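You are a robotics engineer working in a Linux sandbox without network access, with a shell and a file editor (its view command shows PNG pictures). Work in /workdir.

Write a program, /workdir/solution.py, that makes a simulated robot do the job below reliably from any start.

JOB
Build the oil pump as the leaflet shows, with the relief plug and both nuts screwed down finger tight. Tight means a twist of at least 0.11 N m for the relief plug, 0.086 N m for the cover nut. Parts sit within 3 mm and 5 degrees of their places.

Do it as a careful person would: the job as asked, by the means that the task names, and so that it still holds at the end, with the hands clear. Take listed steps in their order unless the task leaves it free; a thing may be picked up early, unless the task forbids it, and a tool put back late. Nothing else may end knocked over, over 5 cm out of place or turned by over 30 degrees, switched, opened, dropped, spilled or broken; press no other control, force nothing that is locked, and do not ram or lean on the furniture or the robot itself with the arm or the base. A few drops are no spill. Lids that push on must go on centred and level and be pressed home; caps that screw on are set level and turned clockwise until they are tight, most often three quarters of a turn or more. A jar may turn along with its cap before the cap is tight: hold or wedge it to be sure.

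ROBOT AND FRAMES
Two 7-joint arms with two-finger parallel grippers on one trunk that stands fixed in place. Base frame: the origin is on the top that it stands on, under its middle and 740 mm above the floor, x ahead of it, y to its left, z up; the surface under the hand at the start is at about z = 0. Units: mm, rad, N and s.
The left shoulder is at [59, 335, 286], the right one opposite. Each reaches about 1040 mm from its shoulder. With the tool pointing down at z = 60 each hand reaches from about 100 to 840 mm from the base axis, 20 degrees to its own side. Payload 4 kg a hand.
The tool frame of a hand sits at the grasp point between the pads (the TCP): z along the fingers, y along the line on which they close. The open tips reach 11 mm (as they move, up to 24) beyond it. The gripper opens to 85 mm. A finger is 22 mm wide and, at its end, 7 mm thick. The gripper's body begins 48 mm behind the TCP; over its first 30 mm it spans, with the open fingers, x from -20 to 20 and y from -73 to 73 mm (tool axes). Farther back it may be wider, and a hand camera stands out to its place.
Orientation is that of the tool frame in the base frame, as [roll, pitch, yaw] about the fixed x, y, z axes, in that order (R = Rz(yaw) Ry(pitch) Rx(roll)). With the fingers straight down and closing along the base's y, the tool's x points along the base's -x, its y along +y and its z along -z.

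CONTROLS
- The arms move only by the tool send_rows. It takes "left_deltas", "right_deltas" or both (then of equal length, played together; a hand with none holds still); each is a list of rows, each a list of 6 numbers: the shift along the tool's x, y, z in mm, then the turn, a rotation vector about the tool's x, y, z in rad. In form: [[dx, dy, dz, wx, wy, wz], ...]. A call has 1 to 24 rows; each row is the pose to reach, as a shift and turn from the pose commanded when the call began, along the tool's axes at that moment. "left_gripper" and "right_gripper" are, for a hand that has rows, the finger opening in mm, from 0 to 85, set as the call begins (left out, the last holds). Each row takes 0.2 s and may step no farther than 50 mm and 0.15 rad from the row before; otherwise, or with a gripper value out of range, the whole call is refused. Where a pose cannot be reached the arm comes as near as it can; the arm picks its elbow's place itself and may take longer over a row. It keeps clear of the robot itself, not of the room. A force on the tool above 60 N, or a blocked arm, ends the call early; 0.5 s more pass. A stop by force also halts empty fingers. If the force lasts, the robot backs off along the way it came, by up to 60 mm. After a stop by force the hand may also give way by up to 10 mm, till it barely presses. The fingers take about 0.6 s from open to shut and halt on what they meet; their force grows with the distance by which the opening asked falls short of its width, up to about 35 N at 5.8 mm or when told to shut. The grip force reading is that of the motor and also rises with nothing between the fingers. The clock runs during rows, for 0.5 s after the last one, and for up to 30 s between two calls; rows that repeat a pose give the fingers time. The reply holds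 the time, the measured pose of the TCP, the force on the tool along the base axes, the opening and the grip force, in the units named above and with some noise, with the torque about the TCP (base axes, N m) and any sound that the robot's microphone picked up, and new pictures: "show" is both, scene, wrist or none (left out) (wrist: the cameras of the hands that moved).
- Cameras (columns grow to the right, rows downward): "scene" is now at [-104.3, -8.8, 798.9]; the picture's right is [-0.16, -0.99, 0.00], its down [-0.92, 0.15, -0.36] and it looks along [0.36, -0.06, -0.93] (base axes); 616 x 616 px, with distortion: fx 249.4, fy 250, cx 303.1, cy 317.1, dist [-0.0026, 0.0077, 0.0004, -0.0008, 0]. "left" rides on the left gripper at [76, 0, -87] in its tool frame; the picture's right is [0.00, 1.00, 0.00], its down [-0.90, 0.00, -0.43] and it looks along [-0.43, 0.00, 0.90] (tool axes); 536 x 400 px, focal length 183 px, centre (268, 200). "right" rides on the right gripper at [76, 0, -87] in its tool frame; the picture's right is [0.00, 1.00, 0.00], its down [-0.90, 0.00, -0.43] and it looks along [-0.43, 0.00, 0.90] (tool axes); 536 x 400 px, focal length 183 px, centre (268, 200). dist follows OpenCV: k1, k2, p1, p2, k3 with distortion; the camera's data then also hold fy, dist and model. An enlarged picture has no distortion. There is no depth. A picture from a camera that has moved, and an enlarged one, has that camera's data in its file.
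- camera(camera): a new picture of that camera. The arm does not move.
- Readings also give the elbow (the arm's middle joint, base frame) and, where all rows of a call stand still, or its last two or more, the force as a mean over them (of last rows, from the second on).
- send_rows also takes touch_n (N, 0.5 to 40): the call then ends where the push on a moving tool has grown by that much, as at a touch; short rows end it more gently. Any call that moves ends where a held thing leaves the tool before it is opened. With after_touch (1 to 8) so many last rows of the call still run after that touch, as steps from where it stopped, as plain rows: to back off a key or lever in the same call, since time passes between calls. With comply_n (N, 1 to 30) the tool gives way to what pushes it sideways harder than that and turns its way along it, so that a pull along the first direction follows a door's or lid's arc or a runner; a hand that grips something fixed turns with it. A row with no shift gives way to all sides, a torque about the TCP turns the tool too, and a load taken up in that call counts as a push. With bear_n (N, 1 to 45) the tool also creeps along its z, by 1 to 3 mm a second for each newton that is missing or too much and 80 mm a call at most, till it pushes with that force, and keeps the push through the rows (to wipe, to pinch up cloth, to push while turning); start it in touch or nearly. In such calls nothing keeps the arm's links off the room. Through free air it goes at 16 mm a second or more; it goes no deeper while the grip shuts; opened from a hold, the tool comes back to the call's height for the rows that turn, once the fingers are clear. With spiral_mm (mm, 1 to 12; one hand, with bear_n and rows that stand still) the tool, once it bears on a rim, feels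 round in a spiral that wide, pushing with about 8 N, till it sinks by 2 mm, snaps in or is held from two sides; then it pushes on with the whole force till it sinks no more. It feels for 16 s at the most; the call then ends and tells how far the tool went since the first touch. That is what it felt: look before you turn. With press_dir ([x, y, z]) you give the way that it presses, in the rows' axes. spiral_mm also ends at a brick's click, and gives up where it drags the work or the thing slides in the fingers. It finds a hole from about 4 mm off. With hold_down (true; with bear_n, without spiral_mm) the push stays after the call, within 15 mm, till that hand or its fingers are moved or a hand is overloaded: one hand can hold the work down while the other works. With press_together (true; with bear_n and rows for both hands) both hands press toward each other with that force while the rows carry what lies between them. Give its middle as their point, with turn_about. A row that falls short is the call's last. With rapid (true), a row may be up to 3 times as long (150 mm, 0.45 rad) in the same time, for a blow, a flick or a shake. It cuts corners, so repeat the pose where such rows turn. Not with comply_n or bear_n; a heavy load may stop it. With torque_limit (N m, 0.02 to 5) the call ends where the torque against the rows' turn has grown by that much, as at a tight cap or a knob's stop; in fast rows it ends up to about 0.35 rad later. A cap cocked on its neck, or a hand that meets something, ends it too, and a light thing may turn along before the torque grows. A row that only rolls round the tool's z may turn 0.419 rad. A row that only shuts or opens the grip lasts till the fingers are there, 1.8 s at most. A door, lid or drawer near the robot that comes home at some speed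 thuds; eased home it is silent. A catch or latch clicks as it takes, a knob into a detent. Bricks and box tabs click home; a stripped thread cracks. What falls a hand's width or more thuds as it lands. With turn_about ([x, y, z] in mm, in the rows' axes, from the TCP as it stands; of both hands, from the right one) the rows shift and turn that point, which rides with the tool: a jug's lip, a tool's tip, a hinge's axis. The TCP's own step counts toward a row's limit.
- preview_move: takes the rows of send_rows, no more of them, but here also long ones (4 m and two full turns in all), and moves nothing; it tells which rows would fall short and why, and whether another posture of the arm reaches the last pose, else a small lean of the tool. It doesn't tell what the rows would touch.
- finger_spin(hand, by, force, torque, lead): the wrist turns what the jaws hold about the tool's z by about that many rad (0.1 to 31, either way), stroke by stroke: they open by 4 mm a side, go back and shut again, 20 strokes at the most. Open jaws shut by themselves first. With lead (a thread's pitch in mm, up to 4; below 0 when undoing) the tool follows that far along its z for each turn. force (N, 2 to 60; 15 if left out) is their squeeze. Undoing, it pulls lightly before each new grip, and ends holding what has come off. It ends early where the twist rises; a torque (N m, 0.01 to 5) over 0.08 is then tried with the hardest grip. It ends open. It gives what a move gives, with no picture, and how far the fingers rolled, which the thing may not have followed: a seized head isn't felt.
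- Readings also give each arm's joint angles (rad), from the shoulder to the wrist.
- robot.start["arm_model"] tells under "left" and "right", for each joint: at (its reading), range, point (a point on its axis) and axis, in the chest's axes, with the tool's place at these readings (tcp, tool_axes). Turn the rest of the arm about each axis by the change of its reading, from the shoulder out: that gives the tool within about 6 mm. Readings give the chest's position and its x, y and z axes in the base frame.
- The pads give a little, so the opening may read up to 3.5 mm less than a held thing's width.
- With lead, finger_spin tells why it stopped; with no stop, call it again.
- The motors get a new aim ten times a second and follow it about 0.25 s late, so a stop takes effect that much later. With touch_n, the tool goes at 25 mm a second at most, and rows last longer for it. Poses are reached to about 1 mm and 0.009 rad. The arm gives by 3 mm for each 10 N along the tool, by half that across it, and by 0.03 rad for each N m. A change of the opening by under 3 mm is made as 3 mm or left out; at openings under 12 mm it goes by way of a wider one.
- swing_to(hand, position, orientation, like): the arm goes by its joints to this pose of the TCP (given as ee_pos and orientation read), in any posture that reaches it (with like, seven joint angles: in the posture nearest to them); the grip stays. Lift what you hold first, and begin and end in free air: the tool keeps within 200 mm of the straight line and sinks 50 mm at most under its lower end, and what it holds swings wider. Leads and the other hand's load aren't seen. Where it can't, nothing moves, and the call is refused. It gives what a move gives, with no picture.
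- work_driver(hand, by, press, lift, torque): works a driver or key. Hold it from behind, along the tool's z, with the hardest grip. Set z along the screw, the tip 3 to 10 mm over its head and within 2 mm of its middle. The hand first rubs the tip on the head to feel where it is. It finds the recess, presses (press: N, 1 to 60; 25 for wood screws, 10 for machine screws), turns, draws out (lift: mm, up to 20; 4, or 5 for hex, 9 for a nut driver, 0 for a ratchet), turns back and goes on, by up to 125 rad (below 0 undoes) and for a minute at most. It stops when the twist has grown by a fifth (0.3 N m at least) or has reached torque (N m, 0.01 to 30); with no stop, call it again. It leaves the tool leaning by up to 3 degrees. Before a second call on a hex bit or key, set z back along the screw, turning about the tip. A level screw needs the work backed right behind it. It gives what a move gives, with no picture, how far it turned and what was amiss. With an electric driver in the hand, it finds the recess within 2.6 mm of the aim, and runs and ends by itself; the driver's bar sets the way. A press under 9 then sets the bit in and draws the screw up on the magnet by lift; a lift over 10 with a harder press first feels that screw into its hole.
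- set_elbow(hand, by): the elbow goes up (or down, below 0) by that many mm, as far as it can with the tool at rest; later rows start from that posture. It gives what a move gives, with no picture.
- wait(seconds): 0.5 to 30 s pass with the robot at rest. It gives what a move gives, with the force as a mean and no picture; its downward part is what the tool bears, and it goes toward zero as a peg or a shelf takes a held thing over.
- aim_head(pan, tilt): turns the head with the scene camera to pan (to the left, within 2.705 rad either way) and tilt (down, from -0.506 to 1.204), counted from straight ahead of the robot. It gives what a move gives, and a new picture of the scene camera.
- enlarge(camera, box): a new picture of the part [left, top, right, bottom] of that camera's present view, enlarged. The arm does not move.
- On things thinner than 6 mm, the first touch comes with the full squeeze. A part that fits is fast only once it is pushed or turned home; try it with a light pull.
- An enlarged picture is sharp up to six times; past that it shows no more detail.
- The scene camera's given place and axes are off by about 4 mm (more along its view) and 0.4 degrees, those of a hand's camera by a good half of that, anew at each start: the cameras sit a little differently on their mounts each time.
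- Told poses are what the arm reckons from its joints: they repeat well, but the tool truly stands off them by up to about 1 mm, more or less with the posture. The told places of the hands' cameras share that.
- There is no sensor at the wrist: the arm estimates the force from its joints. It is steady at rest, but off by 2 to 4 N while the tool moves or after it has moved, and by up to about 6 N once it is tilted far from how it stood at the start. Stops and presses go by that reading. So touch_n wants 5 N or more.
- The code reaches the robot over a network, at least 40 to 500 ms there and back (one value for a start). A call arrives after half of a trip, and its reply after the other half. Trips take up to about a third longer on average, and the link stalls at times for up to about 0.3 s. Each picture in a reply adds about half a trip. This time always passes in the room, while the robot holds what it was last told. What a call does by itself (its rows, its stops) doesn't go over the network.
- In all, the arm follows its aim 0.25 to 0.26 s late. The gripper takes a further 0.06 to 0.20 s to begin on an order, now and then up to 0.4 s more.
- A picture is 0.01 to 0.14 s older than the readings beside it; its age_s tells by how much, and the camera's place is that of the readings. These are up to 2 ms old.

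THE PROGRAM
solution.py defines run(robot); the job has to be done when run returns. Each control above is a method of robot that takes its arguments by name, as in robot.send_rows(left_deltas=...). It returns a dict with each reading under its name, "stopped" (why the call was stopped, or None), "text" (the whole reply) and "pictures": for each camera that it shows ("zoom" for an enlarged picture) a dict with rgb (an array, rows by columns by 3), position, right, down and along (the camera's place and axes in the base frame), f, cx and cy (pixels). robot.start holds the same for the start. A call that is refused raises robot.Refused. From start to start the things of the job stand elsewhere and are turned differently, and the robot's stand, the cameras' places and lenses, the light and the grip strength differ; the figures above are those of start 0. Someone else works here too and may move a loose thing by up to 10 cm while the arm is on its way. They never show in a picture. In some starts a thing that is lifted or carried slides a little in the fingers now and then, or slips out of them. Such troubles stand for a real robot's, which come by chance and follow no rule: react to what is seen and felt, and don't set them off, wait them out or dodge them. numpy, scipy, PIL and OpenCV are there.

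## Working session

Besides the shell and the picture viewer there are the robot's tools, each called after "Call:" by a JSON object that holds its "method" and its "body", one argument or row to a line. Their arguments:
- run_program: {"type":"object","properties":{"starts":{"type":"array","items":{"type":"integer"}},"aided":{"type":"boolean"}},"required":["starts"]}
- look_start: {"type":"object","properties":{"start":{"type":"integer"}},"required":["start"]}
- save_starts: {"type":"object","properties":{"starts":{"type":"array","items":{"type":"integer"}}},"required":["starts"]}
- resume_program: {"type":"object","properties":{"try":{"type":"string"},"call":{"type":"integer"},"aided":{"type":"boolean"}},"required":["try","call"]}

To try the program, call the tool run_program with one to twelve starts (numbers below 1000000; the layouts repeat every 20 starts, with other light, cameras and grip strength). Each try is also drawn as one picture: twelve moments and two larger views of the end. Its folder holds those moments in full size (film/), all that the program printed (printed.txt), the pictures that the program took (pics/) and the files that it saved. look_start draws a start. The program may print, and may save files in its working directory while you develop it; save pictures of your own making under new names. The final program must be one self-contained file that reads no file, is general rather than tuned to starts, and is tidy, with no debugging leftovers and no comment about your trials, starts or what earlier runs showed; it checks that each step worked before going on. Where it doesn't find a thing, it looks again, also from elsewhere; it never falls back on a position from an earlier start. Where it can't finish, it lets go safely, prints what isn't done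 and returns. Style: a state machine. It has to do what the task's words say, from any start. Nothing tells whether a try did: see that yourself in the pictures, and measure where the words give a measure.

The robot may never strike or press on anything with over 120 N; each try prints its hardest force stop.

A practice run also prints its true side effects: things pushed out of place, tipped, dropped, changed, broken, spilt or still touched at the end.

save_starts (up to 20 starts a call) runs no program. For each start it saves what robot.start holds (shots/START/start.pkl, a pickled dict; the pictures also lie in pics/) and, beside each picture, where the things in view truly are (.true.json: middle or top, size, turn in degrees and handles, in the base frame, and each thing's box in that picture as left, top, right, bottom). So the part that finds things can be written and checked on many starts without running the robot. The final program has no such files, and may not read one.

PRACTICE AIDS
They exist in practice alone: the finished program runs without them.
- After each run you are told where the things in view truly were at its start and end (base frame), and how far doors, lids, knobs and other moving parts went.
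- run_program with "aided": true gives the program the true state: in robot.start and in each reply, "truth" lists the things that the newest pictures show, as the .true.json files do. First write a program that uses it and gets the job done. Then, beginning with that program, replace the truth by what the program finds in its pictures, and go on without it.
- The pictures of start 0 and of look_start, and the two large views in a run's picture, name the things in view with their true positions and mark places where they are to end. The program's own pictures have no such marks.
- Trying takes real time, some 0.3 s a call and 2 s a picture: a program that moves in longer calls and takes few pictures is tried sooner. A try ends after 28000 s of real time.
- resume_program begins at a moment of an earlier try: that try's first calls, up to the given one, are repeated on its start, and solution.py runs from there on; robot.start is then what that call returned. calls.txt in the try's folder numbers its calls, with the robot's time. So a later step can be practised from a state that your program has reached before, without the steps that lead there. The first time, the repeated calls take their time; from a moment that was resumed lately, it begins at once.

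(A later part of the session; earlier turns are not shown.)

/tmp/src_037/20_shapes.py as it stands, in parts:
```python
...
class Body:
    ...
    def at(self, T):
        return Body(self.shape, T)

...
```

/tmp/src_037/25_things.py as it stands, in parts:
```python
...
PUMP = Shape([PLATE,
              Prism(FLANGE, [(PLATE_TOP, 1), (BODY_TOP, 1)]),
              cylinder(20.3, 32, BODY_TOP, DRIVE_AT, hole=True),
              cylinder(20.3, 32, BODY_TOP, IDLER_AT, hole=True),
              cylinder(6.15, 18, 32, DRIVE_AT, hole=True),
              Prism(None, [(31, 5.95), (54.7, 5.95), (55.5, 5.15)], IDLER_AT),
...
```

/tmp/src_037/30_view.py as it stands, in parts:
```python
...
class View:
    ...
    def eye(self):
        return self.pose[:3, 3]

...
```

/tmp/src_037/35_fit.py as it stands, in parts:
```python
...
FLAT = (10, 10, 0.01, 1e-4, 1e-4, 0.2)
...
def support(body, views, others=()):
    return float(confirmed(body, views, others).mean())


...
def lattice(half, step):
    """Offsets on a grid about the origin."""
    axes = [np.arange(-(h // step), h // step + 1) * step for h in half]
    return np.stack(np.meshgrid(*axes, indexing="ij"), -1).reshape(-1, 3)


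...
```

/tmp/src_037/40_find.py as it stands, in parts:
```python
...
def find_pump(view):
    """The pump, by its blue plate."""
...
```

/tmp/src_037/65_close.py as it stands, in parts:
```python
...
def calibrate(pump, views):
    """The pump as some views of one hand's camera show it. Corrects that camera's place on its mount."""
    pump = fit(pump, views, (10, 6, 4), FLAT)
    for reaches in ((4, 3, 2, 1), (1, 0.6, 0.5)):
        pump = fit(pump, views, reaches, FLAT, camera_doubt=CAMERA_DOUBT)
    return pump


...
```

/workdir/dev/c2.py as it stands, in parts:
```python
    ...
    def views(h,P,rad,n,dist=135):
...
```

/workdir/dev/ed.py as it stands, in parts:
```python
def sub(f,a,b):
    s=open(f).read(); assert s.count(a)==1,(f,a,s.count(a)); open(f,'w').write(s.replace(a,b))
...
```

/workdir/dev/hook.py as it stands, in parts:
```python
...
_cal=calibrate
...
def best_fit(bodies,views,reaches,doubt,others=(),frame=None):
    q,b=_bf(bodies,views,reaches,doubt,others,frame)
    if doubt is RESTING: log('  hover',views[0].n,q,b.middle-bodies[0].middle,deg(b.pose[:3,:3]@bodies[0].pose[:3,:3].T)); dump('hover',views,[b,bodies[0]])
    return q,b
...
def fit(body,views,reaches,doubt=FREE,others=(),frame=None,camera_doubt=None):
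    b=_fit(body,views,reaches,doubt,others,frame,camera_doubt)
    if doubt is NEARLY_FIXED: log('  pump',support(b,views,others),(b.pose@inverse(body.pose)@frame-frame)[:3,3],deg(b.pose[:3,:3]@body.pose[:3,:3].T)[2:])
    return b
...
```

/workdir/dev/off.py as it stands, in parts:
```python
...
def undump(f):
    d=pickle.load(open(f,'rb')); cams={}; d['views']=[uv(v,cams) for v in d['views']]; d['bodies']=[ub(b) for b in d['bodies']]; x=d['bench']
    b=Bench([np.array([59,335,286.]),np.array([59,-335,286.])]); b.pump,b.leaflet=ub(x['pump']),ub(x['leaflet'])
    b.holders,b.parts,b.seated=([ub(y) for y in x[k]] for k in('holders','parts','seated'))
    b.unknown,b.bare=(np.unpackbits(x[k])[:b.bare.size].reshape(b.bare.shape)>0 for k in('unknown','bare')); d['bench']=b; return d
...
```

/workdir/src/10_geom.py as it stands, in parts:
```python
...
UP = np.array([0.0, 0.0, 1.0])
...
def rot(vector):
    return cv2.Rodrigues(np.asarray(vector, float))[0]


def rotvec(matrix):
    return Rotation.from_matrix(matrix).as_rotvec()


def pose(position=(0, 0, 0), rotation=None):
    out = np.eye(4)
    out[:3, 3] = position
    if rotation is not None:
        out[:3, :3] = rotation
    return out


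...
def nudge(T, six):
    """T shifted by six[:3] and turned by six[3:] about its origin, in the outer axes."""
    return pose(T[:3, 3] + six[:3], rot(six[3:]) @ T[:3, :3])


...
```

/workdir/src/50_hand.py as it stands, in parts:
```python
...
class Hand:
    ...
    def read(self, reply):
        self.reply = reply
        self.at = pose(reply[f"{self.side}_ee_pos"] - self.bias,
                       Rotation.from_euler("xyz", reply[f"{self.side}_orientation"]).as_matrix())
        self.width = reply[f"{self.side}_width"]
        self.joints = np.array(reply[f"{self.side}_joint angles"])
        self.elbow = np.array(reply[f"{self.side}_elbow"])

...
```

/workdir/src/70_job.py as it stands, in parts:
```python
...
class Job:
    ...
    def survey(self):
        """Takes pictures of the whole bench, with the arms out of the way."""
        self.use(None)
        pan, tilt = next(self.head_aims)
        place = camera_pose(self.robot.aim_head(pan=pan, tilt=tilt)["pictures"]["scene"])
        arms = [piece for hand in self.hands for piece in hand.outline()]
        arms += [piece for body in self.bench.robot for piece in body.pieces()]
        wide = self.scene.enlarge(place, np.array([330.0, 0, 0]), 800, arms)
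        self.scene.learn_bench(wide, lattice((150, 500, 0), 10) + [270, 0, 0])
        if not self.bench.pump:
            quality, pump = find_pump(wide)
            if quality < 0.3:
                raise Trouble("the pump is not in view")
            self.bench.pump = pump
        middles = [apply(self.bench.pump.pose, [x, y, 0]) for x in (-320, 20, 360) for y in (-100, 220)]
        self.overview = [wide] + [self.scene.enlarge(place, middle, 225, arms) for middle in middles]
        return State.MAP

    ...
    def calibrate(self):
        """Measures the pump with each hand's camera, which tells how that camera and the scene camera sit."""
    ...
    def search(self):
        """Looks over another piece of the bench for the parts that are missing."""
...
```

```bash
cd /workdir && cat src/50_hand.py src/48_bench.py
```

```text
# ----------------------------------------------------------------------------- arms

SPAN = (256.0, 708.0)  # the distances from shoulder to wrist that the elbow allows
TOUCH = 6.0  # the push that counts as a touch
BEARING = 10.0  # the push that a part is set into its seat with
FIRM = 25.0  # the push for a tight fit
GIVE = 0.3  # how far the arm gives under a push, in mm for each N
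OVER_PARTS = 108.0  # the height at which an empty hand passes over any part


class Trouble(Exception):
    """Something did not go as planned."""


def downward(yaw):
    """The tool's axes with the fingers down and the camera on the side that yaw points to."""
    return np.c_[level(yaw), -level(yaw + np.pi / 2), -UP]


def between(A, B, count, extra_roll=0.0):
    """Poses from A to B, without A: a straight line, the shortest lean and a roll about the tool's z."""
    lean = swing(A[:3, 2], B[:3, 2])
    roll = heading((rot(lean) @ A[:3, :3]).T @ B[:3, 0]) + extra_roll
    return [pose(A[:3, 3] + s * (B[:3, 3] - A[:3, 3]), rot(s * lean) @ A[:3, :3] @ rot(UP * s * roll))
            for s in np.arange(1, count + 1) / count]


def apart(A, B):
    """How long the way between two poses is, with a radian counted as 150 mm."""
    turn = np.arccos(np.clip((np.sum(A[:3, :3] * B[:3, :3]) - 1) / 2, -1, 1))
    return float(np.linalg.norm(A[:3, 3] - B[:3, 3]) + 150 * turn)


class Hand:
    """One arm with its gripper and camera. It keeps track of the pose that it was last told."""

    def __init__(self, robot, side):
        self.robot, self.side = robot, side
        self.outward = 1 if side == "left" else -1
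        self.bias = np.zeros(3)  # how far its readings are off, against those of the hand that was calibrated first
        self.read(robot.start)
        self.aim, self.opening = self.at, 85.0
        self.camera = Camera(robot, side)
        self.mount = pose(CAMERA_AT, self.at[:3, :3].T @ camera_pose(self.camera.lens)[:3, :3])
        self.calibrated = False
        self.load = None  # what it holds, as a body in the tool's frame
        model = robot.start["arm_model"][side]
        self.shoulder = np.array(robot.start["chest position"]) + model["point"][1]
        self.roll_sign = np.sign(np.array(model["axis"][6]) @ self.at[:3, 2])
        self.roll_zero = self.joints[6] + self.roll_sign * heading(np.array(model["axis"][5]) @ self.at[:3, :3])
        self.parking = pose([220, self.outward * 560, 430], downward(-self.outward * 0.9))

    def read(self, reply):
        self.reply = reply
        self.at = pose(reply[f"{self.side}_ee_pos"] - self.bias,
                       Rotation.from_euler("xyz", reply[f"{self.side}_orientation"]).as_matrix())
        self.width = reply[f"{self.side}_width"]
        self.joints = np.array(reply[f"{self.side}_joint angles"])
        self.elbow = np.array(reply[f"{self.side}_elbow"])

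    @property
    def holding(self):
        return self.load is not None and self.width > 5

    @property
    def held(self):
        """The load in the base frame."""
        return self.load.at(self.at @ self.load.pose)

    @property
    def wound_up(self):
        """Whether the shoulder's joints have wandered to near their ends."""
        return abs(self.joints[0]) > 2.3 or abs(self.joints[2]) > 2.6

    def posture(self, T):
        """With the elbow up: the distance from shoulder to wrist, and the wrist's swivel, bend and roll."""
        wrist = T[:3, 3] - WRIST_BACK * T[:3, 2]
        span = np.linalg.norm(wrist - self.shoulder)
        line = (wrist - self.shoulder) / span
        along = (span ** 2 + UPPER_ARM ** 2 - FOREARM ** 2) / (2 * span)
        rise = np.sqrt(max(UPPER_ARM ** 2 - along ** 2, 1.0))
        forearm = (span - along) * line - rise * unit(UP - line * line[2])
        hinge = cross(forearm, T[:3, 2])
        roll = wrap(self.roll_zero - self.roll_sign * heading(hinge @ T[:3, :3]))
        return span, angle_between(hinge, cross(UP, line)), angle_between(forearm, T[:3, 2]), roll

    def strain(self, T, any_roll=False):
        """0 for an easy pose, 1 at the limit of the arm's reach or of a joint."""
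        span, swivel, bend, roll = self.posture(T)
        aside = spread(T[:3, 3] - WRIST_BACK * T[:3, 2], self.shoulder)
        return max(0.0, 1 - (span - SPAN[0]) / 60, 1 - (SPAN[1] - span) / 60, 1 - (aside - 130) / 60,
                   1 - (2.0 - swivel) / 0.6, 1 - (bend - 0.16) / 0.2, 1 - (1.97 - bend) / 0.2,
                   0.0 if any_roll else 1 - (2.92 - abs(roll)) / 0.3)

    def skin(self, T, opening=None):
        """Points on the hand and its load at a pose, with the gaps that they need."""
        points, gaps = gripper_skin(round(self.opening if opening is None else opening))
        if self.load:
            held = apply(self.load.pose, self.load.shape.points[::3])
            points, gaps = np.concatenate([points, held]), np.r_[gaps, np.zeros(len(held))]
        return apply(T, points), gaps

    def outline(self):
        """The convex pieces of the whole arm, where it is now."""
        wrist = self.at[:3, 3] - WRIST_BACK * self.at[:3, 2]
        joints = [self.shoulder * [1, 1, 0], self.shoulder, self.elbow, wrist]
        return ([tube_skin(a - 30 * unit(b - a), b + 30 * unit(b - a), 54, 30) for a, b in zip(joints, joints[1:])]
                + [apply(self.at, points) for points, _ in gripper_pieces(round(self.width))])

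    def path(self, A, B, stride=45.0):
        """The poses of the rows from A to B, rolling the way round that the wrist allows."""
        rolls = np.unwrap([self.posture(T)[3] for T in [A] + between(A, B, 4)])
        if A is self.aim:
            rolls += TURN * np.round((self.joints[6] - rolls[0]) / TURN)
        extra = -self.roll_sign * TURN * np.round(rolls[-1] / TURN) if abs(rolls[-1]) > np.pi else 0.0
        turn = 20 * np.linalg.norm(rotvec(A[:3, :3].T @ between(A, B, 20, extra)[0][:3, :3]))
        return between(A, B, int(max(np.linalg.norm(B[:3, 3] - A[:3, 3]) / stride, turn / 0.135)) + 1, extra)

    def rows(self, poses):
        rows, turn = [], np.zeros(3)
        for step in inverse(self.aim) @ np.array(poses):
            short = rotvec(step[:3, :3])
            turn = min((short, short - TURN * unit(short)), key=lambda v: np.linalg.norm(v - turn))
            rows.append([float(v) for v in np.r_[step[:3, 3], turn]])
        return rows

    def send(self, poses, opening=None, **options):
        """One call. Returns why it ended early, or None."""
        options[f"{self.side}_deltas"] = self.rows(poses)
        if opening is not None:
            options[f"{self.side}_gripper"] = self.opening = float(np.clip(opening, 0, 85))
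        self.read(self.robot.send_rows(**options))
        ended = self.reply["stopped"] or next((key for key in self.reply if "out of reach" in key), None)
        if ended and "left the tool" in ended:
            self.read(self.robot.wait(seconds=1.0))  # till the empty fingers have shut
        self.aim = self.at if ended or "bear_n" in options else poses[-1]
        return ended

    def follow(self, poses, opening=None, rest=0, **options):
        """Goes through some poses, and rests for some rows. Returns why it ended early, or None."""
        poses = list(poses) + [poses[-1]] * rest
        size = int(np.ceil(len(poses) / np.ceil(len(poses) / 22)))
        for first in range(0, len(poses), size):
            ended = self.send(poses[first:first + size], opening, **options)
            if ended:
                return ended
        if rest and apart(self.aim, self.at) > 2.0:
            self.aim = self.at
        return None

    def move(self, T, stride=45.0, **options):
        return self.follow(self.path(self.aim, T, stride), **options)

    def bring(self, T, stride, **options):
        """Moves the load to a pose, but stops at a touch."""
        return self.move(T @ inverse(self.load.pose), stride, rest=2, touch_n=TOUCH, **options)

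    def press(self, poses, force=BEARING, **options):
        """Goes through some poses while it bears downward, and then eases off."""
        self.send(poses, bear_n=force, press_dir=[float(v) for v in -self.aim[2, :3]], **options)
        self.send([shifted(self.aim, UP * GIVE * force)])
        self.aim = self.at

    def spin(self, by, lead, torque=0.3):
        """Turns the load about the tool's axis. True if that ended at the torque."""
        self.read(self.robot.finger_spin(hand=self.side, by=by, lead=lead, torque=torque))
        self.aim, self.opening = self.at, self.width
        return "twist" in (self.reply["stopped"] or "")

    def is_fast(self):
        """Whether the load holds against a light pull."""
        start = self.aim
        self.move(shifted(start, 4 * UP), 2, rest=1)
        fast = self.at[2, 3] - start[2, 3] < 1.8
        if fast:
            self.send([shifted(self.aim, -4 * UP)])
            self.aim = self.at
        return fast

    def set_fingers(self, opening):
        return self.send([self.aim], opening)

    def reaches(self, poses):
        """Whether the arm can go through these poses from where it is."""
        some = [poses[int(k)] for k in np.linspace(0, len(poses) - 1, min(len(poses), 24))]
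        return "fall short" not in self.robot.preview_move(**{f"{self.side}_deltas": self.rows(some)})["text"]

    def swing_to(self, T):
        """Goes to a pose by the joints, ending with the elbow up."""
        wrist = T[:3, 3] - WRIST_BACK * T[:3, 2]
        _, _, bend, roll = self.posture(T)
        like = [-self.outward * heading(wrist - self.shoulder), -0.1, 0.0, 1.5, 0.0, float(bend), float(roll)]
        angles = Rotation.from_matrix(T[:3, :3]).as_euler("xyz").tolist()
        self.read(self.robot.swing_to(hand=self.side, position=T[:3, 3].tolist(), orientation=angles, like=like))
        self.aim = self.at

    def look(self, point, radius):
        fingers = [apply(self.at, points) for points, _ in gripper_pieces(round(self.width))[:11]]
        view = self.camera.enlarge(self.at @ self.mount, point, radius, fingers)
        view.told[:3, 3] = apply(self.at, self.mount[:3, 3])
        return view


# ----------------------------------------------------------------------------- ways through the air

def routes(hand, bench, goal, opening, margin=12.0):
    """Ways to a pose, the shortest first: up, across (maybe by way of an easy pose), and down."""
    start = hand.aim
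    opening = max(opening, hand.opening)
    ends = [hand.skin(T, opening) for T in (start, goal)]
    strain = max(1.0, hand.strain(start) + 0.05)
    cramped = min((body.distance(points) - gaps).min() for body in bench.robot for points, gaps in ends)
    leeway = max(0.0, margin + 6 - cramped)  # it may come as near to the robot's body as it is at either end
    floor = 0.0 if hand.load else min(OVER_PARTS, max(points[:, 2].min() for points, _ in ends) - 1)
    stride = 32.0 if hand.load else 45.0
    legs = {}

    def leg(A, B, upright):
        """The poses of one straight leg and its risk; no poses if it can't be used."""
        if (id(A), id(B)) not in legs:
            poses, risk = [] if A is B else hand.path(A, B, stride), 0.0
            if any(hand.strain(T) > strain for T in poses):
                poses = None
            for T in [] if upright or not poses else between(A, poses[0], 1) + [
                    P for a, b in zip(poses, poses[1:]) for P in between(a, b, 2)] + [A]:
                points, gaps = hand.skin(T, opening)
                risk = max(risk, bench.risk(points))
                if points[:, 2].min() < floor or bench.room(points, gaps, leeway=leeway) < margin:
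                    poses = None
                    break
            legs[id(A), id(B)] = poses, risk
        return legs[id(A), id(B)]

    rises, falls = ([T] + [shifted(T, UP * z) for z in (25, 50, 80, 120, 180, 250, 330)] for T in (start, goal))
    toward = heading(bench.pump.middle - hand.shoulder)
    hubs = [None] + [pose(hand.shoulder * [1, 1, 0] + 420 * level(toward + turn) + UP * z, downward(toward + turn))
                     for z in (170, 270, 370) for turn in (0, hand.outward * 0.7, hand.outward * 1.5)]
    ways = [[start, a] + [hub] * (hub is not None) + [b, goal] for a in rises for b in falls for hub in hubs]
    ways.sort(key=lambda way: sum(map(apart, way, way[1:])))
    for allowed in (max(bench.risk(points) for points, _ in ends), np.inf):
        for way in ways:
            poses = []
            for k in (0, len(way) - 2, *range(1, len(way) - 2)):
                part, risk = leg(way[k], way[k + 1], k in (0, len(way) - 2))
                if part is None or risk > allowed:
                    break
                poses.append((k, part + part[-1:]))
            else:
                yield [T for _, part in sorted(poses, key=lambda entry: entry[0]) for T in part] or [goal]


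def travel(hand, bench, goal, opening=None, then=()):
    """Takes a hand to a pose. False if there is no way there, or on through the poses of then."""
    opening = hand.opening if opening is None else opening
    for poses in itertools.islice(routes(hand, bench, goal, opening), 0, 12, 5):
        if hand.reaches(poses + list(then)):
            ended = hand.follow(poses, opening if opening < hand.opening else None, rest=3)
            if ended:
                raise Trouble(f"the {hand.side} hand was stopped on its way: {ended}")
            if opening > hand.opening:
                hand.set_fingers(opening)
            return True
    return False


def park(hand, bench):
    """Takes a hand out of the way, and its arm into the usual posture."""
    with suppress(Trouble):
        travel(hand, bench, hand.parking)
    if hand.at[2, 3] < 380:
        hand.move(at_height(hand.aim, 400))
    hand.swing_to(hand.parking)


def ball(point):
    """Points round a place, over the bench top."""
    return point + lattice((8, 8, 8), 8) + UP * max(0.0, 9 - point[2])


def viewpoints(hand, bench, points, earlier=(), distance=135.0, without=None, slant=0.45):
    """Poses from which a hand's camera sees some points well and from another side than earlier, the best first."""
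    point = points.mean(0)
    leans = [np.zeros(3)] + [size * level(k * TURN / 6) for size in (0.35, 0.7) for k in range(6)]
    sides = [unit(view.eye - point) for view in earlier]
    options = []
    aheads = (-45, 0, 50) if slant else (50, CAMERA_AT[0])
    for lean, yaw, ahead, farther in itertools.product(leans, np.arange(12) * TURN / 12, aheads, (0, 60, 150)):
        axes = rot(lean) @ downward(yaw)
        T = pose(point - axes @ [ahead, 0, distance + farther], axes)
        side = unit(apply(T, hand.mount[:3, 3]) - point)
        sameness = sum(max(0.0, 0.65 - angle_between(side, other)) for other in sides)
        cost = (5 * sameness + 1.5 * abs(angle_between(side, UP) - slant) + 1.2 * np.linalg.norm(lean) + farther / 150
                + apart(hand.aim, T) / 900)
        options.append((cost, T))

    def judge(T):
        skin, gaps = hand.skin(T, 85)
        if hand.strain(T) >= 1 or skin[:, 2].min() < OVER_PARTS or bench.room(skin, gaps) < 14:
            return None
        hidden = bench.hidden(points, apply(T, hand.mount[:3, 3]), without)
        return 0.5 * hand.strain(T) + 4 * hidden.mean() + 12 * bench.risk(skin), T

    return cheapest_first(options, judge, 200)


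# ----------------------------------------------------------------------------- what is on the bench

TALLEST = 245.0  # no unknown thing on the bench is taken to be taller than this
CELL = 5.0
COLUMN = Shape([cylinder(50, 0, 340)], gap=20.0)
POST = Shape([cylinder(53, 0, 25), Prism(rectangle(38, 26), [(0, 1), (330, 1)])], gap=20.0)


class Bench:
    """The things that have been found, and a map of where the bare bench has been seen."""

    def __init__(self, shoulders):
        self.robot = [Body(POST, np.eye(4))] + [Body(COLUMN, pose(s * [1, 1, 0])) for s in shoulders]
        self.pump = self.leaflet = None
        self.holders, self.parts, self.seated = [], [], []
        self.cells = (lattice((700, 1000, 0), CELL) + [400, 0, 0]).reshape(281, 401, 3)
        self.bare = np.zeros(self.cells.shape[:2], bool)
        self.unknown = np.all([np.linalg.norm(self.cells - body.pose[:3, 3], axis=2) > 100 for body in self.robot], axis=0)

    def things(self, without=None):
        bodies = (self.pump, self.leaflet, *self.holders, *self.parts, *self.seated)
        return [body for body in bodies if body and body is not without]

    def near(self, point, reach, without=None):
        return [body for body in self.things(without) if spread(body.middle, point) < body.shape.radius + reach]

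    def accounts_for(self, point):
        """Whether a known part lies at a place."""
        return any(part.distance(np.r_[point[:2], part.lowest + 4][None])[0] < 4 for part in self.parts)

    def index(self, points):
        cells = np.clip(np.rint((points - self.cells[0, 0])[..., :2] / CELL), 0, np.array(self.bare.shape) - 1)
        return cells[..., 0].astype(int), cells[..., 1].astype(int)

    def take_in(self, view, least=0.0):
        """Updates the maps from a view. Unknown is what no view has shown as bare bench or as a known thing.

        Patches under least mm2 are taken for low things, which a hand passes over.
        """
        pixels = view.index(view.project(self.cells))
        shown = view.clear[pixels] & (np.linalg.norm(self.cells - view.eye, axis=2) < 1.9 * view.eye[2])
        self.bare[shown] = grown(grown(view.colours["bench"], -3), 3)[pixels][shown]
        low = [piece for body in self.things(self.leaflet) for piece in body.pieces()]
        if self.leaflet:
            low.append(self.leaflet.pieces()[0] * [1, 1, 0])
        unknown = ~(self.bare & shown | grown(view.cover(low)[pixels] & shown, 3))
        _, labels, stats, _ = cv2.connectedComponentsWithStats(grown(grown(unknown, -2), 2).astype(np.uint8))
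        self.unknown &= (labels > 0) & (stats[labels, cv2.CC_STAT_AREA] * CELL ** 2 > least)
        self.unknown = grown(grown(self.unknown, -2), 2)

    def distances(self, points, without=None, far=40.0, leeway=0.0):
        """Each point's distance from the bench top and from anything known, as far as it is under far.

        The robot's own body counts as farther off by the leeway.
        """
        least = np.minimum(points[:, 2], far)
        for body in self.things(without) + self.robot:
            doubt = 5.0 - leeway if body in self.robot else 5.0 * (body is self.leaflet)
            near = np.sum((points - body.middle) ** 2, axis=1) < (body.shape.radius + far) ** 2
            if near.any():
                least[near] = np.minimum(least[near], body.distance(points[near], far) - doubt)
        return least

    def room(self, points, gaps, without=None, leeway=0.0):
        """The least free distance round some points, less the gaps that they need."""
        return float((self.distances(points, without, leeway=leeway) - gaps).min())

    def free_places(self, part):
        """Bare places near the pump where a part can be put down, as (cost, place)."""
        _, labels, stats, _ = cv2.connectedComponentsWithStats((~self.bare).astype(np.uint8))
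        own = np.linalg.norm(self.cells - part.middle * [1, 1, 0], axis=2) < part.shape.radius + 25
        taken = (labels > 0) & (stats[labels, cv2.CC_STAT_AREA] > 3) & ~own
        clear = cv2.distanceTransform((~taken).astype(np.uint8), cv2.DIST_L2, 5) * CELL
        for place, room in zip(self.cells[::8, ::8].reshape(-1, 3), clear[::8, ::8].ravel()):
            if room > part.shape.radius + 20 and spread(place, self.pump.middle) < 420 and place[0] > 200:
                room = min(room, *[body.distance(place[None] + 5 * UP, 120)[0] for body in self.things(part)])
                if room > part.shape.radius + 20:
                    yield 60 / (room - part.shape.radius) + spread(place, self.pump.middle) / 400, place

    def hidden(self, points, eye, without=None):
        """Which points lie behind something known."""
        return np.any([body.hides(points, eye) for body in self.things(without) + self.robot], axis=0)

    def risk(self, points):
        """0 if none of some points lies where an unknown thing may stand; else 1 and the share of those that do."""
        inside = self.unknown[self.index(points)] & (points[:, 2] < TALLEST)
        return float(inside.any() + inside.mean())
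```

```bash
cd /workdir && head -30 runs/040_start138/log.txt | cut -c1-220; cat > dev/t11.py <<'E'
exec(open('dev/off.py').read())
np.set_printoptions(precision=2,suppress=True,linewidth=200)
for r in sorted(glob.glob('runs/03[6-9]*')+glob.glob('runs/040*')):
    fs=sorted(glob.glob(r+'/v*_cal.pkl'))
    if not fs: continue
    d=undump(fs[0]); b=d['bodies'][0]; p=d['bench'].pump
    print(r,len(fs),b.middle-p.middle,round(np.degrees(rotvec(b.pose[:3,:3]@p.pose[:3,:3].T))[2],2),round(support(b,d['views']),2))
E
python dev/t11.py
```

```text
   0.0 START drive gear None
  15.8    swing left [-0.12  0.38  0.61  1.13 -0.22  1.69 -2.47] -> [-0.84 -0.08  0.12  1.54  0.01  1.68  1.85] 13.50
  21.4    swing right [ 0.86  0.42  0.01  1.03 -0.    1.7   2.28] -> [-0.85 -0.08  0.11  1.54  0.01  1.68  1.86] 5.60
  21.4 SURVEY drive gear None
  21.4 MAP drive gear None
  21.4 CALIBRATE drive gear None
  58.0   cal 7 [256.4  183.55  -0.  ] -90.19 0.22 [ 0.21 -0.15 -5.66] [-0.    0.01  0.02]
  58.0 TROUBLE calibrate Trouble('the left camera does not make out the pump')
  58.0 RECOVER drive gear left
  58.0 SURVEY drive gear left
  70.9    swing left [-2.16  0.57 -2.05  1.52  0.52  1.87  1.11] -> [-0.99 -0.07 -0.02  1.54  0.    1.68  1.86] 6.30
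  70.9 MAP drive gear None
  70.9 CALIBRATE drive gear None
 106.4   cal 19 [256.27 183.67  -0.  ] -90.19 0.22 [ 0.35 -0.22 -6.27] [0.   0.01 0.01]
 106.4 TROUBLE calibrate Trouble('the left camera does not make out the pump')
 106.4 RECOVER drive gear left
 106.4 SURVEY drive gear left
 119.3    swing left [-2.15  0.58 -2.06  1.52  0.53  1.87  1.09] -> [-0.93 -0.08  0.03  1.54  0.01  1.68  1.86] 6.30
 119.3 MAP drive gear None
 119.3 CALIBRATE drive gear None
 155.5   cal 31 [256.34 183.78  -0.  ] -90.15 0.22 [ 0.33 -0.36 -6.28] [ 0.01  0.01 -0.01]
 155.5 TROUBLE calibrate Trouble('the left camera does not make out the pump')
 155.5 RECOVER drive gear left
 155.5 SURVEY drive gear left
 168.5    swing left [-2.15  0.57 -2.05  1.51  0.52  1.87  1.1 ] -> [-0.95 -0.08  0.01  1.54  0.01  1.68  1.86] 6.40
 168.5 MAP drive gear None
 168.5 CALIBRATE drive gear None
 204.4   cal 43 [256.24 183.79  -0.  ] -90.11 0.22 [ 0.51 -0.49 -6.07] [ 0.01  0.03 -0.01]
 204.4 TROUBLE calibrate Trouble('the left camera does not make out the pump')
 204.4 RECOVER drive gear left
runs/037_start11 2 [-0.9   5.97  0.  ] 1.07 0.8
runs/037_start15 2 [-0.63 -3.55  0.01] 0.12 0.78
runs/037_start18 2 [6.78 4.38 0.  ] 0.68 0.74
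runs/037_start2 2 [-6.28  2.57  0.  ] 0.17 0.74
runs/037_start5 2 [-2.01 -0.62 -0.  ] -0.27 0.76
runs/037_start9 2 [-3.71 -0.77 -0.  ] -0.24 0.61
runs/038_start10 2 [-6.56  1.08  0.01] 0.17 0.75
runs/038_start12 2 [ 3.59 -5.4  -0.  ] -0.39 0.77
runs/038_start13 2 [6.79 7.77 0.  ] -0.19 0.76
runs/038_start14 2 [ 1.76  6.01 -0.  ] -0.15 0.8
runs/038_start16 2 [-4.49  1.75  0.01] -0.22 0.75
runs/038_start17 2 [-2.94 -2.08 -0.01] -0.26 0.79
runs/038_start19 2 [ 4.28 -0.26 -0.  ] -0.73 0.76
runs/038_start3 2 [ 4.94 -0.06 -0.  ] -0.17 0.77
runs/040_start120 2 [-8.58 -1.73  0.01] -0.07 0.74
runs/040_start121 2 [ 0.38 -4.45 -0.01] 0.19 0.73
runs/040_start124 2 [ 0.88 -1.11 -0.01] -0.31 0.79
runs/040_start126 2 [ 0.76 -1.93 -0.  ] 0.41 0.74
runs/040_start127 2 [-9.84  0.76  0.  ] -0.04 0.75
runs/040_start128 2 [ 3.11  6.85 -0.01] -0.42 0.77
runs/040_start129 2 [-1.76 -4.7   0.01] -0.04 0.76
runs/040_start137 2 [-4.2   1.01 -0.  ] -0.21 0.75
runs/040_start138 17 [-5.18 -4.26 -0.  ] 0.2 0.22
runs/040_start139 2 [4.59 1.93 0.  ] 0.22 0.73
```

```bash
cd /workdir && cat dev/ed.py && python - <<'E'
exec(open('dev/ed.py').read())
sub('src/65_close.py','''    pump = fit(pump, views, (10, 6, 4), FLAT)
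''','''    views[0].camera.correction = np.eye(4)
    turns = [rot(UP * turn) @ pump.pose[:3, :3] for turn in np.linspace(-0.04, 0.04, 5)]
    guesses = search(PUMP, turns, pump.middle * [1, 1, 0], lattice((30, 30, 0), 2), views, 2.5, keep=3)
    pump = best_fit([pump] + guesses, views, (6, 4, 3), FLAT)[1]
''')
sub('src/70_job.py','''        if not self.bench.pump:
            quality, pump = find_pump(wide)''','''        if not any(hand.calibrated for hand in self.hands):
            quality, pump = find_pump(wide)''')
E
cat > dev/t11.py <<'E'
exec(open('dev/off.py').read())
np.set_printoptions(precision=2,suppress=True,linewidth=200)
rng=np.random.default_rng(0)
for r in sorted(glob.glob('runs/03[6-9]*')+glob.glob('runs/040*')):
    for f in sorted(glob.glob(r+'/v*_cal.pkl'))[:2]:
        d=undump(f); b=d['bodies'][0]; p=d['bench'].pump
        s0=support(b,d['views']); c0=d['views'][0].camera.correction.copy()
        p=p.at(nudge(p.pose,np.r_[rng.uniform(-12,12,2),0,0,0,rng.uniform(-.02,.02)]))
        t=time.time(); n=calibrate(p,d['views']); c=d['views'][0].camera.correction
        print(r[5:],n.middle-b.middle,round(s0,2),round(support(n,d['views']),2),c[:3,3],c[:3,3]-c0[:3,3],round(time.time()-t,1))
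E
python dev/t11.py
```

```text
def sub(f,a,b):
    s=open(f).read(); assert s.count(a)==1,(f,a,s.count(a)); open(f,'w').write(s.replace(a,b))
def cut(f,a,b,new):
    s=open(f).read(); i=s.index(a); j=s.index(b,i) if b else len(s); open(f,'w').write(s[:i]+new+s[j:])
037_start11 [-0. -0.  0.] 0.8 0.8 [-1.15 -0.17  3.21] [-0.01 -0.    0.  ] 1.1
037_start11 [ 0. -0.  0.] 0.79 0.79 [-1.08 -0.48  1.55] [ 0.01  0.   -0.  ] 1.1
037_start15 [-0.  0.  0.] 0.78 0.78 [ 0.33 -2.95  2.91] [-0.01  0.01 -0.  ] 1.1
037_start15 [ 0.   -0.   -0.01] 0.75 0.75 [-0.25 -0.   -2.94] [-0.    0.01  0.01] 1.1
037_start18 [0. 0. 0.] 0.74 0.74 [-1.43 -1.82  0.41] [-0.  0. -0.] 1.0
037_start18 [ 0.    0.   -0.01] 0.73 0.73 [ 0.98  0.42 -0.87] [-0.    0.01  0.  ] 1.1
037_start2 [ 0.   -0.01  0.  ] 0.74 0.74 [-2.05 -0.3   3.48] [-0.01 -0.01 -0.  ] 1.1
037_start2 [-0. -0.  0.] 0.73 0.73 [0.29 2.26 3.48] [ 0.   -0.01 -0.01] 1.0
037_start5 [-0. -0. -0.] 0.76 0.76 [2.51 1.4  3.32] [-0.01 -0.   -0.  ] 1.1
037_start5 [0. 0. 0.] 0.79 0.79 [-0.52 -0.19 -3.25] [ 0.01  0.01 -0.  ] 1.1
037_start9 [-0.03 -0.02  0.  ] 0.61 0.61 [-0.34 -0.24 -1.09] [-0.03 -0.03  0.12] 1.1
037_start9 [-0.   -0.    0.01] 0.77 0.77 [-0.25 -0.42  2.56] [ 0.    0.01 -0.  ] 1.1
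038_start10 [-0.   -0.   -0.01] 0.75 0.75 [-0.79 -1.65 -2.54] [ 0.   -0.01  0.  ] 1.1
038_start10 [-0.   -0.   -0.01] 0.79 0.79 [-0.48  0.89  0.53] [-0.   -0.01  0.02] 1.0
038_start12 [ 0.  0. -0.] 0.77 0.77 [-1.77  0.56  4.92] [-0. -0.  0.] 1.0
038_start12 [0.   0.   0.01] 0.8 0.79 [-2.04 -2.74 -2.  ] [-0.   -0.   -0.01] 1.1
038_start13 [ 0. -0.  0.] 0.76 0.76 [-0.52 -0.42 -1.06] [-0.01  0.01  0.  ] 1.1
038_start13 [ 0.    0.   -0.01] 0.77 0.77 [-1.74  1.21 -0.96] [0.01 0.   0.01] 1.1
038_start14 [-0. -0. -0.] 0.8 0.8 [ 1.33  0.46 -1.57] [-0. -0.  0.] 1.1
038_start14 [ 0.   -0.    0.01] 0.72 0.72 [ 1.15  0.01 -0.48] [-0.01  0.   -0.  ] 1.1
038_start16 [-0. -0.  0.] 0.75 0.75 [-0.48 -1.59  2.43] [ 0.01  0.01 -0.01] 1.1
038_start16 [ 0.   -0.   -0.01] 0.77 0.77 [ 1.45  0.78 -2.46] [-0.   -0.    0.01] 1.1
038_start17 [-0.   -0.   -0.01] 0.79 0.79 [ 0.28  0.43 -3.84] [-0.01  0.    0.  ] 1.1
038_start17 [0.   0.   0.01] 0.77 0.77 [ 1.49 -0.4   3.32] [ 0.01  0.   -0.01] 1.1
038_start19 [ 0. -0. -0.] 0.76 0.76 [-1.81  1.79  3.67] [-0.  0.  0.] 1.1
038_start19 [ 0. -0. -0.] 0.71 0.71 [ 1.73  0.88 -1.17] [-0.   -0.    0.02] 1.1
038_start3 [-0. -0. -0.] 0.77 0.77 [0.36 0.6  1.87] [-0.    0.    0.01] 1.1
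038_start3 [-0. -0. -0.] 0.73 0.73 [ 0.55 -0.28 -6.41] [-0.01 -0.01  0.01] 1.1
040_start120 [0. 0. 0.] 0.74 0.75 [-0.98 -1.05  3.15] [-0.01  0.01 -0.  ] 1.1
040_start120 [ 0.    0.   -0.01] 0.77 0.77 [-0.63  2.38  3.49] [-0.   -0.01  0.  ] 1.1
040_start121 [-0.  0. -0.] 0.73 0.73 [-0.69  1.2   1.13] [ 0. -0. -0.] 1.1
040_start121 [0. 0. 0.] 0.79 0.79 [ 0.29  0.53 -1.19] [-0.    0.   -0.01] 1.1
040_start124 [-0. -0. -0.] 0.79 0.79 [ 0.95  0.51 -1.12] [-0.01 -0.01  0.  ] 1.0
040_start124 [-0. -0.  0.] 0.78 0.78 [-0.28  0.81 -1.36] [0.02 0.02 0.  ] 1.1
040_start126 [-0. -0. -0.] 0.74 0.74 [-0.06  0.29 -0.56] [ 0.01 -0.   -0.  ] 1.1
040_start126 [ 0.   -0.    0.01] 0.73 0.73 [-0.27 -2.63 -5.04] [ 0.    0.01 -0.01] 1.1
040_start127 [0. 0. 0.] 0.75 0.75 [-0.29 -0.67  1.72] [ 0.  0. -0.] 1.1
040_start127 [-0. -0. -0.] 0.75 0.75 [-1.91 -3.59  2.85] [ 0.01  0.02 -0.01] 1.1
040_start128 [ 0. -0. -0.] 0.77 0.78 [-0.01  1.44  2.26] [-0.01 -0.01 -0.  ] 1.1
040_start128 [ 0. -0.  0.] 0.72 0.72 [-0.54  2.25 -2.4 ] [-0.01  0.   -0.01] 1.1
040_start129 [-0.  0.  0.] 0.76 0.76 [-0.75 -2.35 -1.84] [-0.01  0.    0.  ] 1.1
040_start129 [-0.   -0.    0.01] 0.72 0.72 [ 0.22 -1.18  2.01] [ 0.01  0.   -0.01] 1.1
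040_start137 [ 0.  0. -0.] 0.75 0.75 [0.77 1.83 5.64] [-0.01  0.    0.  ] 1.1
040_start137 [ 0. -0.  0.] 0.76 0.76 [0.36 2.23 2.89] [-0. -0. -0.] 1.1
040_start138 [-6.18 -3.81  0.01] 0.22 0.75 [-0.9  -2.48  3.2 ] [-1.12 -2.33  8.86] 1.1
040_start138 [-6.17 -4.1   0.01] 0.22 0.75 [-1.16 -2.69  3.04] [-1.51 -2.46  9.31] 1.1
040_start139 [0. 0. 0.] 0.73 0.73 [0.59 0.35 2.75] [ 0.01  0.   -0.01] 1.0
040_start139 [-0. -0.  0.] 0.78 0.78 [0.64 0.11 4.31] [ 0.01  0.   -0.  ] 1.1
```

```bash
cd /workdir && cat runs/040_start1*/printed.txt | grep -v "does not make out" | sort | uniq -c | sort -rn | head -30; grep -n "SEAT cover nut" runs/040_start129/log.txt; awk '/SEAT cover nut/{c++} c>=1' runs/040_start129/log.txt | cut -c1-230 | head -90
```

```text
      9 The pump is built.
      2 Trouble: the relief spring is not home
      2 Trouble: the relief plunger is not home
      1 clock 838 views 204 real 802
      1 clock 1538 views 101 real 1546
      1 clock 1298 views 93 real 1345
      1 clock 1243 views 89 real 1290
      1 clock 1238 views 85 real 1275
      1 clock 1228 views 83 real 1265
      1 clock 1181 views 112 real 1299
      1 clock 1172 views 89 real 1212
      1 clock 1091 views 82 real 1145
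      1 clock 1081 views 75 real 1113
      1 Trouble: the right hand was stopped on its way: stopped in row 4 (right hand): the held thing left the tool; the commanded pose is now the measured one
      1 Trouble: the relief plunger is not where it was
      1 Trouble: the left hand was stopped on its way: stopped in row 6 (left hand): the held thing left the tool; the commanded pose is now the measured one
      1 Trouble: the idler gear is not where it was
      1 Trouble: the fingers did not close on the cover nut
      1 Trouble: the cover nut is not where it was
      1 Trouble: the cover nut is not home
      1 Not done: drive gear, idler gear, relief plunger, relief spring, relief plug, pump cover, cover nut, cover nut.
173: 836.6 SEAT cover nut right
232:1147.2 SEAT cover nut right
 836.6 SEAT cover nut right
 836.6   in hand 81 0.62 0.55 shift [-0.09  0.19 -0.37] turn [ 0.01 -0.35 -0.  ]
 836.6   pump 0.66 [0.68 0.5  0.  ] [-0.17]
 838.8    send 3  foot [51.94 24.18 75.08] err [ 0.47 -0.48  0.42] [-0.08  0.05  0.06] w 12.70 F [ 0.  -0.1  1.1] 
 840.5    send 5 bear_n,press_dir foot [51.49 23.98 73.48] err [ 0.66 -0.08  2.02] [-0.2   0.05  0.06] w 12.70 F [-0.1 -2.1 10.1] 
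 841.4    send 1  foot [51.49 23.98 73.48] err [-0.02 -0.01  3.  ] [0. 0. 0.] w 12.70 F [ 0.2 -0.1  4.8] 
 847.4    send 14 bear_n,press_dir foot [51.86 23.73 72.18] err [ 0.61 -0.12  1.3 ] [-0.14 -0.13 -0.  ] w 12.70 F [-1.  -2.5  9.6] 
 848.3    send 1  foot [51.91 23.69 72.18] err [0.07 0.09 3.  ] [ 0.06 -0.11 -0.  ] w 12.70 F [-0.5 -0.7  4.4] 
 849.9    send 4  foot [51.93 23.74 72.28] err [ 0.05 -0.    3.9 ] [-0.    0.11  0.  ] w 12.70 F [ 0.7  1.8 -4.1] 
 850.8    send 1  foot [51.91 23.69 72.18] err [-0.04  0.   -3.9 ] [ 0.   -0.11 -0.  ] w 12.70 F [-0.2 -1.1  3.4] 
 850.8 SCREW cover nut right
 882.2    spin (6.283185307179586, 1.25, 0.15) foot [52.53 23.26 71.39] tilt 0.81 w 21.10 6.28 4 None [ 1.33  0.73  0.15  1.49 -0.14  0.93 -1.5 ] [132. -56. 597.]
 913.7    spin (6.283185307179586, 1.25, 0.15) foot [52.27 24.26 70.48] tilt 0.58 w 21.10 6.28 4 None [ 1.33  0.74  0.14  1.49 -0.13  0.93 -1.51] [133. -56. 597.]
 945.5    spin (6.283185307179586, 1.25, 0.15) foot [51.97 23.9  69.78] tilt 0.66 w 21.10 6.28 4 None [ 1.33  0.74  0.14  1.49 -0.13  0.92 -1.52] [133. -56. 597.]
 976.4    spin (6.283185307179586, 1.25, 0.15) foot [51.73 23.61 68.98] tilt 0.56 w 21.10 6.28 4 None [ 1.33  0.74  0.14  1.49 -0.13  0.92 -1.52] [133. -55. 596.]
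1007.9    spin (6.283185307179586, 1.25, 0.15) foot [51.6  23.17 68.19] tilt 1.12 w 21.10 6.28 4 None [ 1.32  0.74  0.13  1.49 -0.14  0.91 -1.52] [135. -56. 597.]
1009.2    send 3  foot [51.52 23.33 66.08] err [-0.61 -0.19 -0.14] [ 0.08  0.29 -0.  ] w 21.10 F [0.7 1.4 0.7] 
1035.0    spin (6.283185307179586, 1.25, 0.15) foot [51.98 23.6  65.68] tilt 0.67 w 21.10 2.88 4 the twist at the wrist rose to the torque asked for [ 1.14  0.76 -0.19  1.47  0.15  0.93 -0.49] [187. -69. 591.]
1035.9    send 1  foot [51.98 23.6  65.68] err [0. 0. 0.] [0. 0. 0.] w 21.10 F [ 0.3 -1.2  0. ] 
1037.4 CHECK cover nut right
1045.7   in seat 82 0.84 [-0.45 -0.12  0.79] turn [ 0.13  0.07 -7.7 ] colour 1.00
1045.7 CHOOSE cover nut right
1045.7   plan right STAGE nut [100.49 199.29   7.58] t101 lean 11.04 w 16.80 30.80 tips -5.00
1045.7 GRASP cover nut right
1057.8   hover 84 0.69 [-0.37  0.33 -0.01] [ 0.   -0.07 -0.05]
1061.4    send 8 touch_n at [104.27 201.16  27.99] err [-0.45  0.25  0.05] [-0.05  0.14  0.13] w 31.20 F [ 0.7 -1.3  0.9] 
1062.5    send 1  at [104.27 201.26  27.99] err [-0.48  0.35  0.05] [-0.05  0.14  0.13] w 16.80 F [ 0.8 -1.3  1. ] 
1062.5 CARRY cover nut right
1066.0    send 12  foot [260.9   48.2   51.65] err [-0.1  -0.64  0.37] [-0.1   0.22 -0.11] w 16.80 F [ 1.5 -0.3 -1.9] 
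1068.9    send 11  foot [387.65 134.08  23.18] err [ 0.37 -0.81  0.2 ] [ 0.09 -0.11 -0.  ] w 16.80 F [ 0.6  0.4 -1.7] 
1068.9 SET_DOWN cover nut right
1068.9   in hand 85 0.53 0.51 shift [-0.11  0.07 -0.22] turn [-0.   -0.62 -0.01]
1071.2    send 5 touch_n foot [387.48 133.94   8.61] err [ 0.57 -0.79  0.08] [-0.09 -0.1  -0.01] w 16.80 F [ 2.3 -1.3  1.2] stopped in row 5 (right hand): TOUCH
1072.3    send 1  foot [387.58 133.94   8.51] err [-0.05 -0.09  0.1 ] [0. 0. 0.] w 24.80 F [ 2.3 -1.4  1.1] 
1092.9   spot 86 nut [ 340.  -160.     8.4] 2.00 -> nut [ 341.33 -161.72    7.54] t101 0.63
1092.9 CHOOSE cover nut right
1092.9   plan right STAGE nut [ 341.33 -161.72    7.54] t101 lean 10.53 w 16.80 30.80 tips -1.50
1092.9 GRASP cover nut right
1098.8   hover 89 0.70 [-0.59 -0.32 -0.01] [0.03 0.03 0.03]
1102.3    send 8 touch_n at [ 347.27 -165.74   27.59] err [ 0.19 -0.18 -0.16] [ 0.19 -0.2   0.33] w 30.80 F [-0.1 -2.5 -0.2] 
1103.6    send 1  at [ 347.47 -165.64   27.79] err [ 0.27 -0.36 -0.38] [ 0.09 -0.2  -0.17] w 16.80 F [ 0.5 -2.3  0.2] 
1103.6 CARRY cover nut right
1109.1    send 17  foot [188.09  97.83  19.94] err [ 0.37 -0.61  0.41] [-0.09  0.01  0.08] w 16.80 F [ 3.5 -0.8 -1.3] 
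1109.1 SET_DOWN cover nut right
1109.1   in hand 90 0.70 0.57 shift [-0.07  0.39  0.04] turn [-0.02  0.33 -0.35]
1111.5    send 5 touch_n foot [188.12  97.5    5.08] err [ 0.07 -0.37  0.27] [0.07 0.06 0.07] w 16.80 F [ 3.   2.  -0.9] 
1112.7    send 1  foot [188.02  97.5    5.18] err [ 0.12 -0.45  0.17] [0.07 0.06 0.07] w 24.80 F [ 3.1  1.9 -1. ] 
1129.1   spot 91 nut [300.    40.     9.76] 2.00 -> nut [294.41  45.94   6.  ] t0 0.69
1129.1 CHOOSE cover nut right
1129.1   plan right seat nut [294.41  45.94   6.  ] t0 lean 0.00 w 13.10 27.10 tips 3.35
1129.1 GRASP cover nut right
1135.8   hover 94 0.76 [ 0.46 -0.27 -0.11] [ 0.08 -0.31 -1.57]
1139.2    send 8 touch_n at [295.07  45.96  27.79] err [-0.31  0.33 -0.05] [ 0.12  0.2  -0.08] w 27.60 F [ 0.7 -0.2  0.7] 
1140.6    send 1  at [295.17  46.06  27.89] err [-0.4   0.44 -0.15] [-0.    0.2  -0.08] w 12.70 F [ 0.8 -0.1  0.7] 
1140.6 CARRY cover nut right
1140.6   PREVIEW [176.07 282.16  92.9 ] right hand would fall short: row 13, 14, 15, 16, 17, 18 (row 13: the arm would meet the other arm; short by 14.0 mm and 0.035 rad; no clear posture reaches the last pose from here; it does w
1140.6   PREVIEW [176.07 282.16  92.9 ] right hand would fall short: row 15, 16, 17, 18, 19 (row 15: the arm would meet the other arm; short by 20.0 mm and 0.0 rad; no clear posture reaches the last pose from here; it does with th
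1140.6   PREVIEW [176.07 282.16  92.9 ] right hand would fall short: row 17, 18, 19, 20, 21 (row 17: the arm would meet the other arm; short by 20.0 mm and 0.0 rad; no clear posture reaches the last pose from here; it does with th
1147.2    send 20  foot [-52.19 -23.31  80.69] err [-0.57 -0.61 -0.69] [-0.21  0.11  0.12] w 12.70 F [0.9 1.2 0.6] 
1147.2 SEAT cover nut right
1147.2   in hand 95 0.69 0.61 shift [-0.15  0.36  0.01] turn [-0.   -0.81  0.06]
1147.2   pump 0.45 [-0.07  1.12  0.  ] [0.]
1149.5    send 3  foot [-53.94 -22.99  75.08] err [-1.25 -0.55  0.39] [-0.03 -0.01  0.12] w 12.70 F [ 0.   0.6 -2.4] 
1151.2    send 5 bear_n,press_dir foot [-54.   -23.52  73.08] err [-0.98 -0.03  2.39] [ 0.03 -0.18  0.12] w 12.70 F [-1.1 -5.1 11. ] 
1152.1    send 1  foot [-53.97 -23.54  72.98] err [-0.03  0.    3.1 ] [-0.    0.06 -0.  ] w 12.70 F [-1.  -3.4  6.9] 
1153.6    send 14 bear_n,press_dir foot [-53.75 -23.01  72.78] err [0.28 0.61 0.2 ] [   0.46    0.17 -177.05] w 12.70 F [-0.8 -5.2 10. ] right hand out of reach, approached as far as the arm can right hand out of reach, approached
1154.5    send 1  foot [-53.75 -23.01  72.78] err [-0.05  0.01  3.  ] [0. 0. 0.] w 12.70 F [-0.7 -3.4  5.7] 
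1155.9    send 4  foot [-53.75 -23.01  72.78] err [-0.06  0.01  4.  ] [0. 0. 0.] w 12.70 F [-0.6 -2.8  4.2] right hand out of reach, approached as far as the arm can right hand out of reach, approached as far as the arm can: row 3
1156.8    send 1  foot [-53.8  -23.04  72.68] err [ 0.06 -0.01 -3.9 ] [-0.11  0.    0.  ] w 12.70 F [-0.8 -5.2 10.2] 
1156.8 SCREW cover nut right
1215.7    spin (6.283185307179586, 1.25, 0.15) foot [-54.54 -23.64  70.79] tilt 1.21 w 21.10 4.19 8 None [ 1.07  1.09 -0.84  1.    0.73  1.33  2.34] [246.  -8. 483.]
1218.2    spin (6.283185307179586, 1.25, 0.15) foot [-54.21 -23.09  70.79] tilt 1.20 w 14.80 0.00 0 the arm has no room for the strokes [ 1.07  1.09 -0.84  1.    0.73  1.33  2.34] [246.  -8. 483.]
1220.5    spin (6.283185307179586, 1.25, 0.15) foot [-54.21 -23.09  70.79] tilt 1.20 w 14.80 0.00 0 the arm has no room for the strokes [ 1.07  1.09 -0.84  1.    0.73  1.33  2.34] [246.  -8. 483.]
1221.8    send 3  foot [-54.24 -23.24  70.88] err [-0.18  0.4  -1.95] [-0.05 -0.32 -0.06] w 14.80 F [-0.6 -0.9  1.8] 
1224.0    spin (6.283185307179586, 1.25, 0.15) foot [-54.27 -23.32  70.89] tilt 0.86 w 14.80 0.00 0 the arm has no room for the strokes [ 1.06  1.09 -0.84  1.01  0.74  1.32  2.34] [248. -10. 485.]
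1225.3    send 3  foot [-54.2  -23.27  70.89] err [-0.17  0.4  -3.2 ] [-0.05 -0.21  0.06] w 14.80 F [-0.7 -0.7  3.2] 
1227.5    spin (6.283185307179586, 1.25, 0.15) foot [-54.2  -23.27  70.89] tilt 0.74 w 14.80 0.00 0 the arm has no room for the strokes [ 1.06  1.09 -0.84  1.02  0.74  1.31  2.34] [248. -11. 486.]
1229.1    send 4  foot [-54.19 -23.31  70.79] err [-0.23  0.46 -4.35] [0.   0.02 0.  ] w 14.80 F [-0.7 -1.8  6.6] 
1231.3    spin (6.283185307179586, 1.25, 0.15) foot [-54.21 -23.29  70.79] tilt 1.04 w 14.80 0.00 0 the arm has no room for the strokes [ 1.06  1.09 -0.84  1.    0.73  1.32  2.34] [247.  -9. 484.]
1232.8    send 4  foot [-54.19 -23.31  70.79] err [-0.21  0.47 -5.6 ] [ 0.    0.02 -0.  ] w 14.80 F [-1.  -3.3  7.8] 
1235.0    spin (6.283185307179586, 1.25, 0.15) foot [-54.21 -23.29  70.79] tilt 1.04 w 14.80 0.00 0 the arm has no room for the strokes [ 1.06  1.09 -0.84  1.    0.73  1.32  2.34] [247.  -9. 484.]
1236.5    send 4  foot [-54.24 -23.23  70.78] err [-0.04  0.36 -5.79] [-0.17 -0.5  -0.06] w 14.80 F [-0.7 -1.9  7.5] 
1238.8    spin (6.283185307179586, 1.25, 0.15) foot [-54.24 -23.24  70.78] tilt 0.63 w 14.80 0.00 0 the arm has no room for the strokes [ 1.06  1.09 -0.84  1.02  0.73  1.31  2.34] [247. -11. 486.]
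1240.3    send 4  foot [-54.2  -23.27  70.69] err [-0.32  0.3  -5.7 ] [-0.28  0.19  0.12] w 14.80 F [ 0.5 -1.5  7.4] 
1242.5    spin (6.283185307179586, 1.25, 0.15) foot [-54.21 -23.33  70.69] tilt 1.41 w 14.80 0.00 0 the arm has no room for the strokes [ 1.06  1.09 -0.84  1.    0.73  1.32  2.35] [248. -10. 484.]
1244.0    send 4  foot [-54.24 -23.28  70.59] err [-0.21  0.47 -5.59] [ 0.   -0.1   0.05] w 14.80 F [ 0.  -1.8  7.9] 
1246.3    spin (6.283185307179586, 1.25, 0.15) foot [-54.29 -23.31  70.59] tilt 0.94 w 14.80 0.00 0 the arm has no room for the strokes [ 1.06  1.09 -0.83  1.01  0.73  1.32  2.34] [246.  -9. 485.]
1247.8    send 4  foot [-54.23 -23.21  70.58] err [-0.13  0.41 -5.59] [ 0.   -0.32 -0.06] w 14.80 F [ 0.2 -0.9  7.9] 
1249.3    send 1  foot [-54.24 -23.28  70.49] err [-0.08  0.06  0.1 ] [-0.    0.23  0.  ] w 21.10 F [ 0.5 -0.2 -0.8] 
1250.8 CHECK cover nut right
```

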